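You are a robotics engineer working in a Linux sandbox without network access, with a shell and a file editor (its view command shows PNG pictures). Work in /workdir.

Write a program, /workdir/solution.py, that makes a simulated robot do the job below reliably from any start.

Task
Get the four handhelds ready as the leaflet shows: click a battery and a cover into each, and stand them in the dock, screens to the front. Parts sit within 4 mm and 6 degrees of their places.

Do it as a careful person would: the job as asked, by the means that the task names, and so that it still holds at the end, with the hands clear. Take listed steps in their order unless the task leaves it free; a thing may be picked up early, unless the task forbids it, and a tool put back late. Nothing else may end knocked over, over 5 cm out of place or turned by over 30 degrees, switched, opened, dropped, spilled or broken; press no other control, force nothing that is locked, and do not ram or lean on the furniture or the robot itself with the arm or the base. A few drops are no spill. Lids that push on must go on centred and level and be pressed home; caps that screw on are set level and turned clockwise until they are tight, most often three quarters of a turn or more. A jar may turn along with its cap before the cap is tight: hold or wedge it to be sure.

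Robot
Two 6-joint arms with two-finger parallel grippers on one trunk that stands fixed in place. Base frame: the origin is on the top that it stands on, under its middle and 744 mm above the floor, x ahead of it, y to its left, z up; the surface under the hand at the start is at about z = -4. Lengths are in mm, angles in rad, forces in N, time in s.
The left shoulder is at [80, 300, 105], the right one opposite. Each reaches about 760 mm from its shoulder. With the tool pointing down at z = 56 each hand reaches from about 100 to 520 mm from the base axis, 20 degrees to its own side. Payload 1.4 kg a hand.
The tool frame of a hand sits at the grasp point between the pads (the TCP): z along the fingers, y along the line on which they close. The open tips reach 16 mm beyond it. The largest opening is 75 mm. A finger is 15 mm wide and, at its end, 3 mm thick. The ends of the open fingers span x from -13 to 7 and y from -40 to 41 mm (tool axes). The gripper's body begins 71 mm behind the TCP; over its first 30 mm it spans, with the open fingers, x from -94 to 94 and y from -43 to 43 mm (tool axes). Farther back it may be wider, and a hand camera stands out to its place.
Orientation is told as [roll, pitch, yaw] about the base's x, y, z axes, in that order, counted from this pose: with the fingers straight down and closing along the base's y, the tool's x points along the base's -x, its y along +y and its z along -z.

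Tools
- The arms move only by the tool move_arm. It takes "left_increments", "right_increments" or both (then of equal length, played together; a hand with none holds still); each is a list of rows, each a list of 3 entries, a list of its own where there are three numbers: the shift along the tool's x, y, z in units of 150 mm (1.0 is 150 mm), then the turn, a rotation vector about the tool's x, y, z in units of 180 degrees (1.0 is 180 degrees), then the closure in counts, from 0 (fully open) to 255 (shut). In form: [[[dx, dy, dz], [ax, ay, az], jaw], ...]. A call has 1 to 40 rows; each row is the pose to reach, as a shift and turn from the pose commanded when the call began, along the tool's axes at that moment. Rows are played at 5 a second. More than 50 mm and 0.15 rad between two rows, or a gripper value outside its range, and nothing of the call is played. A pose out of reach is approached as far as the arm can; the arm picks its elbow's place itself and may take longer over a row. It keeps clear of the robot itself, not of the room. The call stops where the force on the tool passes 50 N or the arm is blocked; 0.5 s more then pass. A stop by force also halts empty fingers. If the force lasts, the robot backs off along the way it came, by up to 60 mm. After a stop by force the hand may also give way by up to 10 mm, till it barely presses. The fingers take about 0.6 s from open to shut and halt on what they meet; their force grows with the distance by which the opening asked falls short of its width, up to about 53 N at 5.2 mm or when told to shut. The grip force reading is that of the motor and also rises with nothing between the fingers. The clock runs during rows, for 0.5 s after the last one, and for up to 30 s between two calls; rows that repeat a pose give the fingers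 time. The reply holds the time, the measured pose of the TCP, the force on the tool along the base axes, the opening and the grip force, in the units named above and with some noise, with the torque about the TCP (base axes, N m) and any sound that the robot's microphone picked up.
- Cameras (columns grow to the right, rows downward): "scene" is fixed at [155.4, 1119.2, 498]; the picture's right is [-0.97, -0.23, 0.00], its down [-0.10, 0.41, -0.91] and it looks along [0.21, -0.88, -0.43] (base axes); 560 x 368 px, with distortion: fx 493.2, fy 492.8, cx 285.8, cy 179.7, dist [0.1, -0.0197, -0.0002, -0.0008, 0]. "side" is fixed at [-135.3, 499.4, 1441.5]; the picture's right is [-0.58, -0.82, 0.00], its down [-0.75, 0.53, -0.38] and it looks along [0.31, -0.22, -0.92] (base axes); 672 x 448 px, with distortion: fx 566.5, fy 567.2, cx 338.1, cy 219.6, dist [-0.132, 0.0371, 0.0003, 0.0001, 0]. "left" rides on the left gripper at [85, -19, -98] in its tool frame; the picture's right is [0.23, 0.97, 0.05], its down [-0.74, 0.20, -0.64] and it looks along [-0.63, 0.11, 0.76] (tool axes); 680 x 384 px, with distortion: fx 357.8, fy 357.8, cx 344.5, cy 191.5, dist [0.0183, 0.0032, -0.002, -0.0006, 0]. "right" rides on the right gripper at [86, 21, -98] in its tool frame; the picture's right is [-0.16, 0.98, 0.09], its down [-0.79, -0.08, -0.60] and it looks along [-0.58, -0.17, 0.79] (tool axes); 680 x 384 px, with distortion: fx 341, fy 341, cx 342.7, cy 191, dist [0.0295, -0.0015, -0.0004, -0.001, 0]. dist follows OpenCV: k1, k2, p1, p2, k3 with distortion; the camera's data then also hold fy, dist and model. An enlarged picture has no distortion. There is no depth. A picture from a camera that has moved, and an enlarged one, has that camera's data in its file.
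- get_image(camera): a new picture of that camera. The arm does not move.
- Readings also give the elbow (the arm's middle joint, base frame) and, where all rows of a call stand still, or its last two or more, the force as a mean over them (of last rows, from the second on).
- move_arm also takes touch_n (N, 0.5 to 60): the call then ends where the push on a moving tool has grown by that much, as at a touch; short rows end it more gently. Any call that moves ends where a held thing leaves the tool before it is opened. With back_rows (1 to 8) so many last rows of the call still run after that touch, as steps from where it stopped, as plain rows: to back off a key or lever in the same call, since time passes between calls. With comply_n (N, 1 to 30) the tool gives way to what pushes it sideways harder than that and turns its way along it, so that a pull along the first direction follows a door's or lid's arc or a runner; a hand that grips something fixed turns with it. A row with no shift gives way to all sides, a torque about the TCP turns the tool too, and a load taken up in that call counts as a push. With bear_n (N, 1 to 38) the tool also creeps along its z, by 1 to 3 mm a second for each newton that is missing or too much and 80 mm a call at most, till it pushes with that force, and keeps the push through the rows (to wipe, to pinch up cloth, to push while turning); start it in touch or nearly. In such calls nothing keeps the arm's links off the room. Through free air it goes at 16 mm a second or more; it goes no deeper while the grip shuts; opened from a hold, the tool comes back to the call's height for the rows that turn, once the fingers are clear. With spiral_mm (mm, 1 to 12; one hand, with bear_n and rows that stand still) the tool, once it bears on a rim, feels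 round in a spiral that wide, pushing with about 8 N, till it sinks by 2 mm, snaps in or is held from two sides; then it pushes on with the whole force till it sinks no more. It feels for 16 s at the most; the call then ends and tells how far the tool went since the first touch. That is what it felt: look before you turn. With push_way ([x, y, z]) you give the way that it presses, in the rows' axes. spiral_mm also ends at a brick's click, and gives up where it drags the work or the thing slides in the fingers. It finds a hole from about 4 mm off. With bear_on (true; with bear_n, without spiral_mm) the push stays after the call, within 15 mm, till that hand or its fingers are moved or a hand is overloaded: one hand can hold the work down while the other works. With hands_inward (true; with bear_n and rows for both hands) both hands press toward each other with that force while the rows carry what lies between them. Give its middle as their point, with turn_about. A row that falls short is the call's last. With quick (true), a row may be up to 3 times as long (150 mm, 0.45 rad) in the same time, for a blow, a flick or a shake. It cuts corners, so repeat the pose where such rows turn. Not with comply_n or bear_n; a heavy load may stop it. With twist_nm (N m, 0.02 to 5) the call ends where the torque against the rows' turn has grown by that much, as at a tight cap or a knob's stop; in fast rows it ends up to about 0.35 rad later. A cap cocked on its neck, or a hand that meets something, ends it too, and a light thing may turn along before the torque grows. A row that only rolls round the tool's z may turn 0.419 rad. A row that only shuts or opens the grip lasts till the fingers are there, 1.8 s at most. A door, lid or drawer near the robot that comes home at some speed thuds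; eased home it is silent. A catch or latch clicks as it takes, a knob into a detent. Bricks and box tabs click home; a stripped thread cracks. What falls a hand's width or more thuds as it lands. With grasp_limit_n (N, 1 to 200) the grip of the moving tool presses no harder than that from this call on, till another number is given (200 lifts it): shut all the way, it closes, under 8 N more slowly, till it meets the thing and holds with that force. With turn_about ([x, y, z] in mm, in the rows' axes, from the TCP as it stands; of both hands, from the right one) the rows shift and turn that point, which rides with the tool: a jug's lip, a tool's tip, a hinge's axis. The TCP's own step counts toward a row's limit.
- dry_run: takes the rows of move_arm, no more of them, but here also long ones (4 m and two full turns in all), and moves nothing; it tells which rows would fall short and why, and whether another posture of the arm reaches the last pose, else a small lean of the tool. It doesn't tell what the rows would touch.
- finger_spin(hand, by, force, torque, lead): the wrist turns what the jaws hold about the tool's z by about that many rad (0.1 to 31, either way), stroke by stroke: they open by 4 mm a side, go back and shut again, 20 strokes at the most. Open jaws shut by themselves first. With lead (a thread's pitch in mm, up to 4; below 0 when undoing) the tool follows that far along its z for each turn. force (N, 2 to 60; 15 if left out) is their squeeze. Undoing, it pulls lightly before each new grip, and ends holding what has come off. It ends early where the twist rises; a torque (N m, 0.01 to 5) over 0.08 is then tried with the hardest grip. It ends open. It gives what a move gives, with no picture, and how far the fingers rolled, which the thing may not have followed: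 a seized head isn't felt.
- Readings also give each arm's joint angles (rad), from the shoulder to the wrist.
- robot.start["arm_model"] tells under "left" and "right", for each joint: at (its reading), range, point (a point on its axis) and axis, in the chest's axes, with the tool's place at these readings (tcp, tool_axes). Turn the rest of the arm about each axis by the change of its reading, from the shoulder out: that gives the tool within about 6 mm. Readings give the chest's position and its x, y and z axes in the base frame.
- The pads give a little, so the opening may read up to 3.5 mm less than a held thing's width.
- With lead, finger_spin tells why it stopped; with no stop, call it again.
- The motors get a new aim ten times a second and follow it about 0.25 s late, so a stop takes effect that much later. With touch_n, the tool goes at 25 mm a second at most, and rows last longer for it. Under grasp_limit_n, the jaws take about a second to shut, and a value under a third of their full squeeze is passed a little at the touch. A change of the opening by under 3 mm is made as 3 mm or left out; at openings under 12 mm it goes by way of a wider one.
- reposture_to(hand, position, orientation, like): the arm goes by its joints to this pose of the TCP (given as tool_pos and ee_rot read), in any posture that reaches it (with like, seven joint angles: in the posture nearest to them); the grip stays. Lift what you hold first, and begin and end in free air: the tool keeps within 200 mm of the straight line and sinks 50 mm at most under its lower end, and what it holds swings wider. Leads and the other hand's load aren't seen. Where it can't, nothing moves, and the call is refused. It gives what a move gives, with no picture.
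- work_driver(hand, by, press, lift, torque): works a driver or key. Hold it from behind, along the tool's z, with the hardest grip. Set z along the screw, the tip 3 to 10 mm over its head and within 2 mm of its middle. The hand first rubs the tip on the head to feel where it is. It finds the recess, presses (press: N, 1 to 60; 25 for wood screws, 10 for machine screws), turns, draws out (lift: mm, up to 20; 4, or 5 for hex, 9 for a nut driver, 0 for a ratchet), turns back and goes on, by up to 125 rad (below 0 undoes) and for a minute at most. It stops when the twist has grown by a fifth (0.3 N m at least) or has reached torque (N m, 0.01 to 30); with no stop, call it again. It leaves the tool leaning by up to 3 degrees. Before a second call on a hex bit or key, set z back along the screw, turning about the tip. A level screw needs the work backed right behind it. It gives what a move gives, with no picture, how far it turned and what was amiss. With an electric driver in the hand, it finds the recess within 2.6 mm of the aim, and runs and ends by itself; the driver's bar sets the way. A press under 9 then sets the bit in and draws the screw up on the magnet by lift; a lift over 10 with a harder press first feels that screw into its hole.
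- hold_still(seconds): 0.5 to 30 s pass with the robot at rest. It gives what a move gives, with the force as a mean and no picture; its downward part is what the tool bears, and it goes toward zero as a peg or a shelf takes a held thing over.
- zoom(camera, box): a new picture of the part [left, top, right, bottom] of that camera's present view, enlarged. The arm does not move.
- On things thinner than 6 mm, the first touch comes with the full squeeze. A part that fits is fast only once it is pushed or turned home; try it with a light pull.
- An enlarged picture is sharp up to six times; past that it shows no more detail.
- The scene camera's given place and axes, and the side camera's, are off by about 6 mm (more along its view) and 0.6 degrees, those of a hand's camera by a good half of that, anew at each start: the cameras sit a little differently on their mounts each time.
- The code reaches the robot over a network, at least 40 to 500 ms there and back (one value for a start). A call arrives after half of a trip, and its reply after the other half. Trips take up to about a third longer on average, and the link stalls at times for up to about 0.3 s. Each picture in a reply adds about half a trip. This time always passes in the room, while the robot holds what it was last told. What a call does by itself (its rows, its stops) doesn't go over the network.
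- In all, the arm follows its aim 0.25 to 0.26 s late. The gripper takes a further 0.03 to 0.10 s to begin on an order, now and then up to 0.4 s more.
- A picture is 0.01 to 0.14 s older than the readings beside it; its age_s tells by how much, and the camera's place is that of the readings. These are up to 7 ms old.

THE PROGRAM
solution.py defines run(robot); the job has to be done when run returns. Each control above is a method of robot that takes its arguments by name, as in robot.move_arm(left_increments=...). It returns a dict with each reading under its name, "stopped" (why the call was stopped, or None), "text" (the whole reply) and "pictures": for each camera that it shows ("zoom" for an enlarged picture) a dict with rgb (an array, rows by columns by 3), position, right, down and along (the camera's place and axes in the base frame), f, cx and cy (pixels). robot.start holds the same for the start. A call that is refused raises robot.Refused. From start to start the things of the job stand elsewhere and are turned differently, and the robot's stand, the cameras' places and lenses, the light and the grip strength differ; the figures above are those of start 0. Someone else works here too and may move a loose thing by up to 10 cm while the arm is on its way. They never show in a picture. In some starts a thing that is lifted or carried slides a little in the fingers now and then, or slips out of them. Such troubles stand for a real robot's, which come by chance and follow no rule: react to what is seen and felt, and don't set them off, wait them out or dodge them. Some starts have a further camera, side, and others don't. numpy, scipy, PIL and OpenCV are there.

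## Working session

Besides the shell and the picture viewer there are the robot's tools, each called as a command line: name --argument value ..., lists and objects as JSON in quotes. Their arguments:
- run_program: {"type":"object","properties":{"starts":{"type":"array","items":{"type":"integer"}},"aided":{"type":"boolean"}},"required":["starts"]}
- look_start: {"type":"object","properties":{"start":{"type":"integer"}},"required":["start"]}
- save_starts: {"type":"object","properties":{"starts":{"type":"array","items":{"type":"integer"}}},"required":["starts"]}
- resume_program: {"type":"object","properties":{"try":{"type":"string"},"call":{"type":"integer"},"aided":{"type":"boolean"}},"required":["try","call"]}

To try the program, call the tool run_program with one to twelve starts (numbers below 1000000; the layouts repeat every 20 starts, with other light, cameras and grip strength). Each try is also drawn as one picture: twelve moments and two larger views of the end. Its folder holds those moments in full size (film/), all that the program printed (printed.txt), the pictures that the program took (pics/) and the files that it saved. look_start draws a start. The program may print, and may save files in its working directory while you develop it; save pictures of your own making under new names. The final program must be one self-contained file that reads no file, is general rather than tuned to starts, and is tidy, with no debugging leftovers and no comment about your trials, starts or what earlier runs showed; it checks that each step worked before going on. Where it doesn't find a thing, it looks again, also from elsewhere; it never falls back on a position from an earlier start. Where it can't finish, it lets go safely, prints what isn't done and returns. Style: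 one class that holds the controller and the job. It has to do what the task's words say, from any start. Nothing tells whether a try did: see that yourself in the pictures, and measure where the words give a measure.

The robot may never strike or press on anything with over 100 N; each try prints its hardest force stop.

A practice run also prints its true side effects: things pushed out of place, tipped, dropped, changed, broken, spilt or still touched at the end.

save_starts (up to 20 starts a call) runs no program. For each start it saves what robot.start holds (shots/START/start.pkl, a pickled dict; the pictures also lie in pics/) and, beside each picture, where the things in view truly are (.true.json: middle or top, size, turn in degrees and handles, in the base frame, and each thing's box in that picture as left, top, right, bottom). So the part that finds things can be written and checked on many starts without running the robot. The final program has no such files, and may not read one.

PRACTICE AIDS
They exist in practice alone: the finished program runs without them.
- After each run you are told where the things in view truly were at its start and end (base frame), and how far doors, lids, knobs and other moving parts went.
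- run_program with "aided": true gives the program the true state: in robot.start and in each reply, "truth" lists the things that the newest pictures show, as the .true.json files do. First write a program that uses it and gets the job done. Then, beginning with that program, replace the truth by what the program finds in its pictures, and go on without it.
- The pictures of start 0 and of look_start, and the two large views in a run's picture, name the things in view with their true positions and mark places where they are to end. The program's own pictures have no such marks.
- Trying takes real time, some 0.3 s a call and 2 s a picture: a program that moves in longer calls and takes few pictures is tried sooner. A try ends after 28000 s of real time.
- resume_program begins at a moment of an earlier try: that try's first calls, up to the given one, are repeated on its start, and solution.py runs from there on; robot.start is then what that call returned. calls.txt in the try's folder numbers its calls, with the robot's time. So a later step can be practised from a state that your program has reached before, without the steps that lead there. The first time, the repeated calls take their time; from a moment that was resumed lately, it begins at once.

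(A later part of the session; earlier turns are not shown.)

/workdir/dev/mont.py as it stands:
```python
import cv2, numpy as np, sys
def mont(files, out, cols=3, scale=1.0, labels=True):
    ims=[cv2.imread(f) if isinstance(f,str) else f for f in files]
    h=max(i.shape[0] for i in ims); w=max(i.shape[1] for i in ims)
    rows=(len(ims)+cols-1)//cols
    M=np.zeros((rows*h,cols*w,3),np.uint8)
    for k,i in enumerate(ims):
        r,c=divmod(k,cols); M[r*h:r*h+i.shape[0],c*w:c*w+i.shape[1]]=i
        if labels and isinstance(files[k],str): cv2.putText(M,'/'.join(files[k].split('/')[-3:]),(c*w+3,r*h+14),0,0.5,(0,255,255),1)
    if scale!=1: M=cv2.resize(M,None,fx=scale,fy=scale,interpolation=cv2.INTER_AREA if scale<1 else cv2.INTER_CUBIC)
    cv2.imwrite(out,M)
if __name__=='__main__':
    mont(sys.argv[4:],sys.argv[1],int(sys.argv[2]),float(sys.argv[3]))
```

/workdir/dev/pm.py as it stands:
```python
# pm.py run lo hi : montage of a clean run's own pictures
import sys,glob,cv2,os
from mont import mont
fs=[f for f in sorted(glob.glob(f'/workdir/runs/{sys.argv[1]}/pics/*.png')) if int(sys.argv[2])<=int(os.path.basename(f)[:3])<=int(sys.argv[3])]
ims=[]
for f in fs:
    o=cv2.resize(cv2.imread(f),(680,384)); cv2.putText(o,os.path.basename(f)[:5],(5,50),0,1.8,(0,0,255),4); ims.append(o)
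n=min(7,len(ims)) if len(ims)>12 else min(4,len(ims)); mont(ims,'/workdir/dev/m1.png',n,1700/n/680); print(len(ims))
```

View /workdir/dev/m2.png

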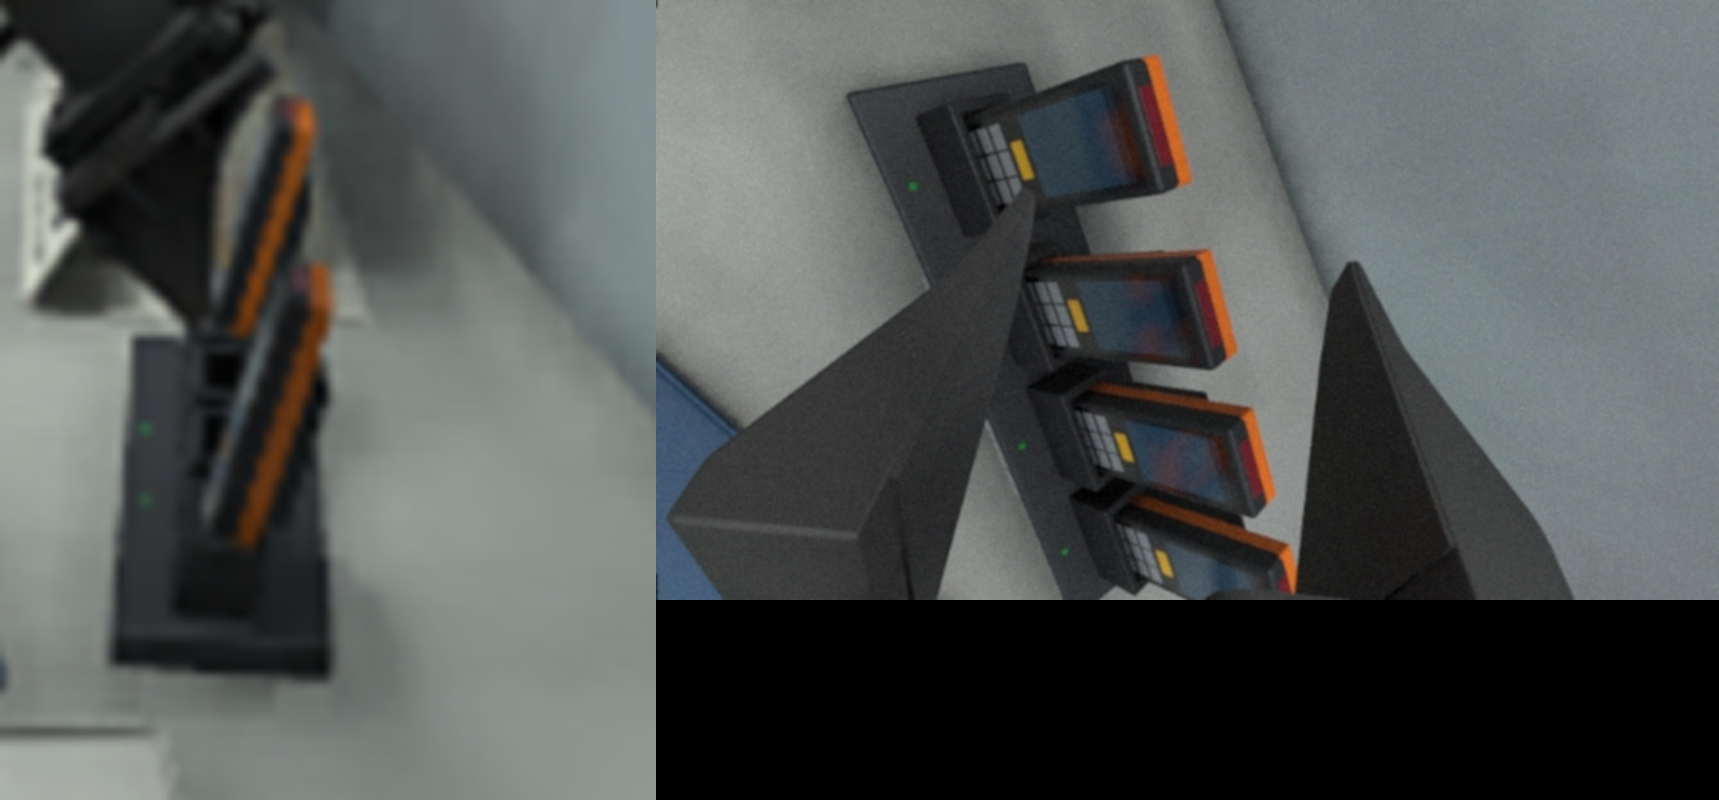

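```bash
cd /workdir; cmp solution.py runs/040_start312/solution.py && cmp solution.py runs/039_start300/solution.py && echo same; grep -nE "open\(|pickle|truth|import os|imwrite|\.save|TODO|debug" solution.py; grep -c "^class " solution.py; grep -n "print(" solution.py; awk 'length>120' solution.py | wc -l; cd dev; python pm.py 039_start300 55 215
```

```text
same
1
1769:                print(f"Setback: {why}.")
1777:        print(f"Not done: {'; '.join(self.undone())}." if self.undone() else "All four handhelds stand in the dock.")
0
33
```

View /workdir/dev/m1.png

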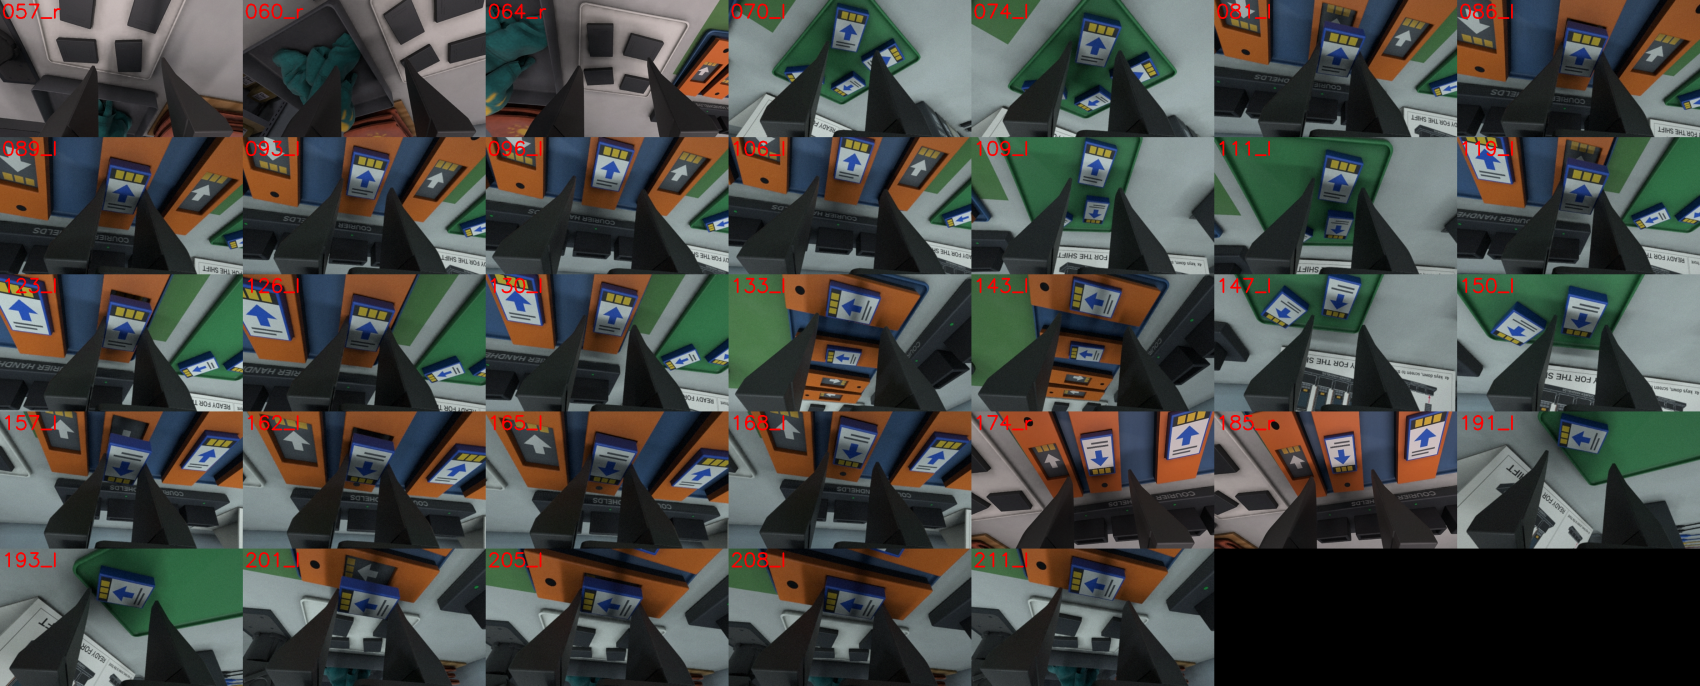

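```bash
cd /workdir/dev; python pm.py 039_start300 380 600
```

```text
62
```

View /workdir/dev/m1.png

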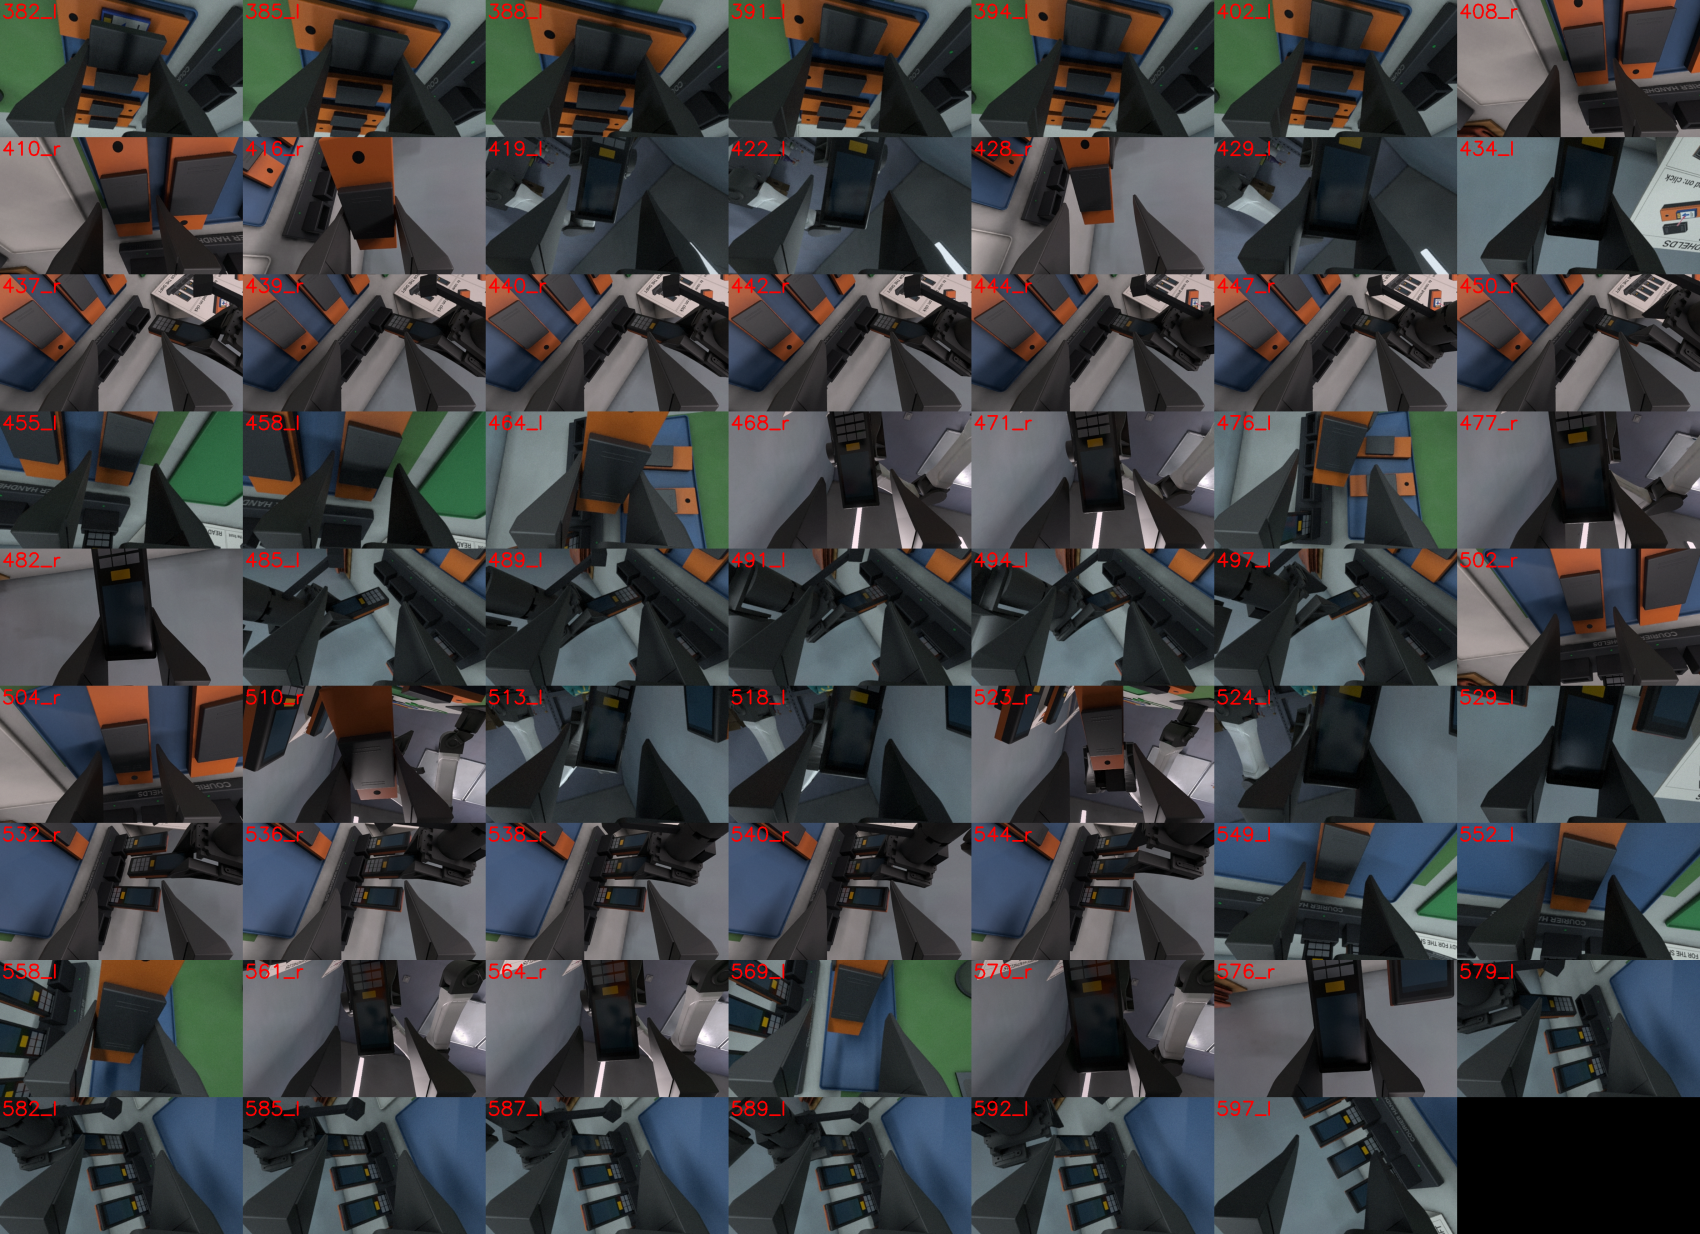

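```bash
cd /workdir/dev; python pm.py 039_start300 212 383
```

```text
37
```

View /workdir/dev/m1.png

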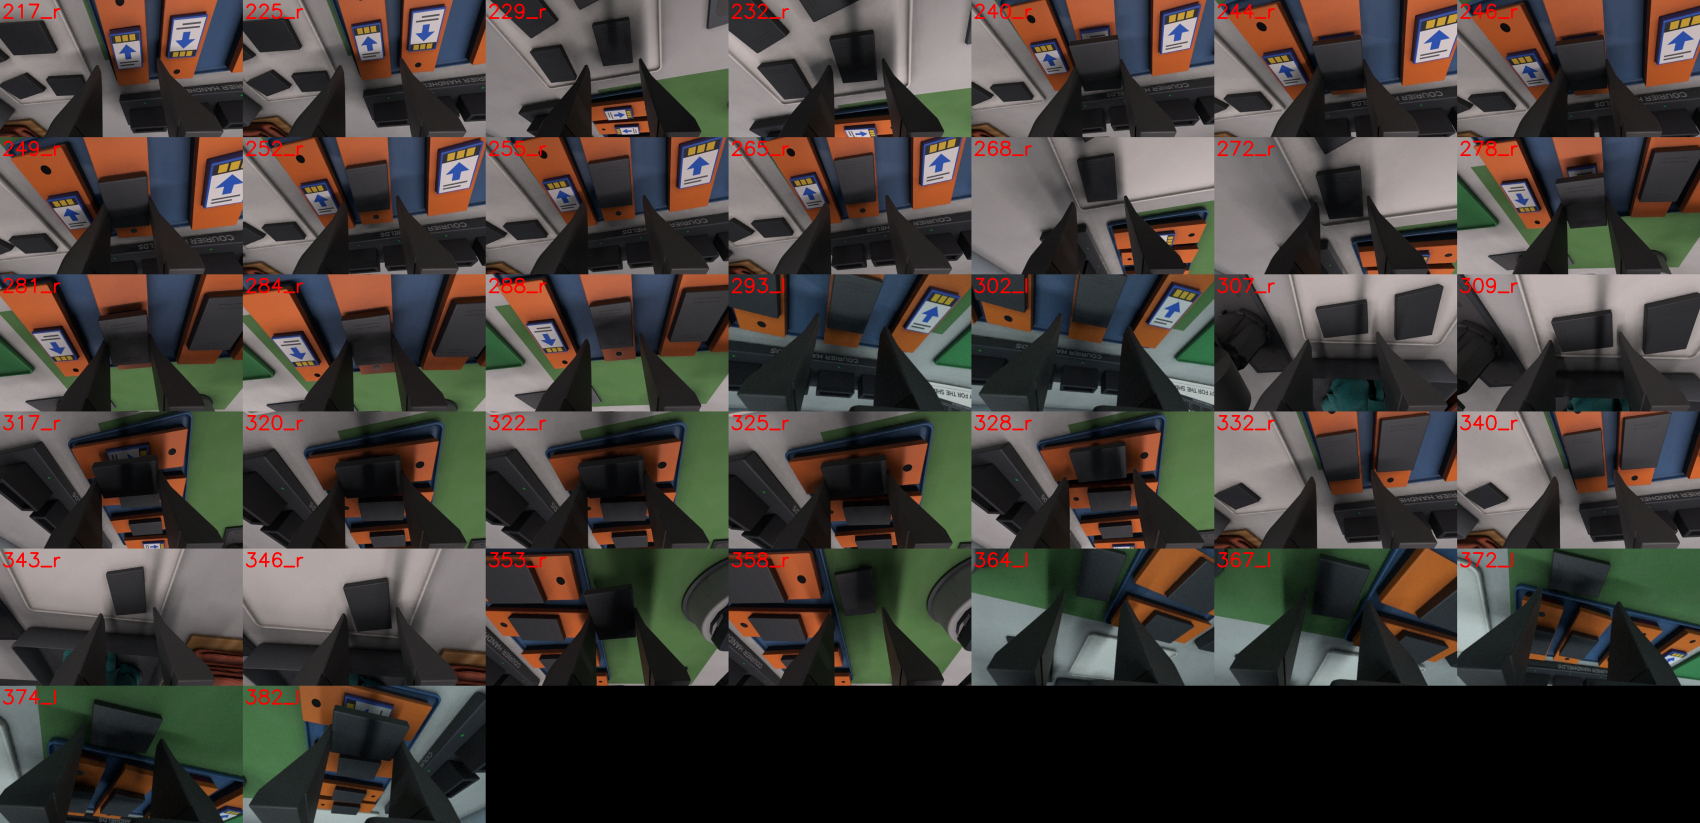

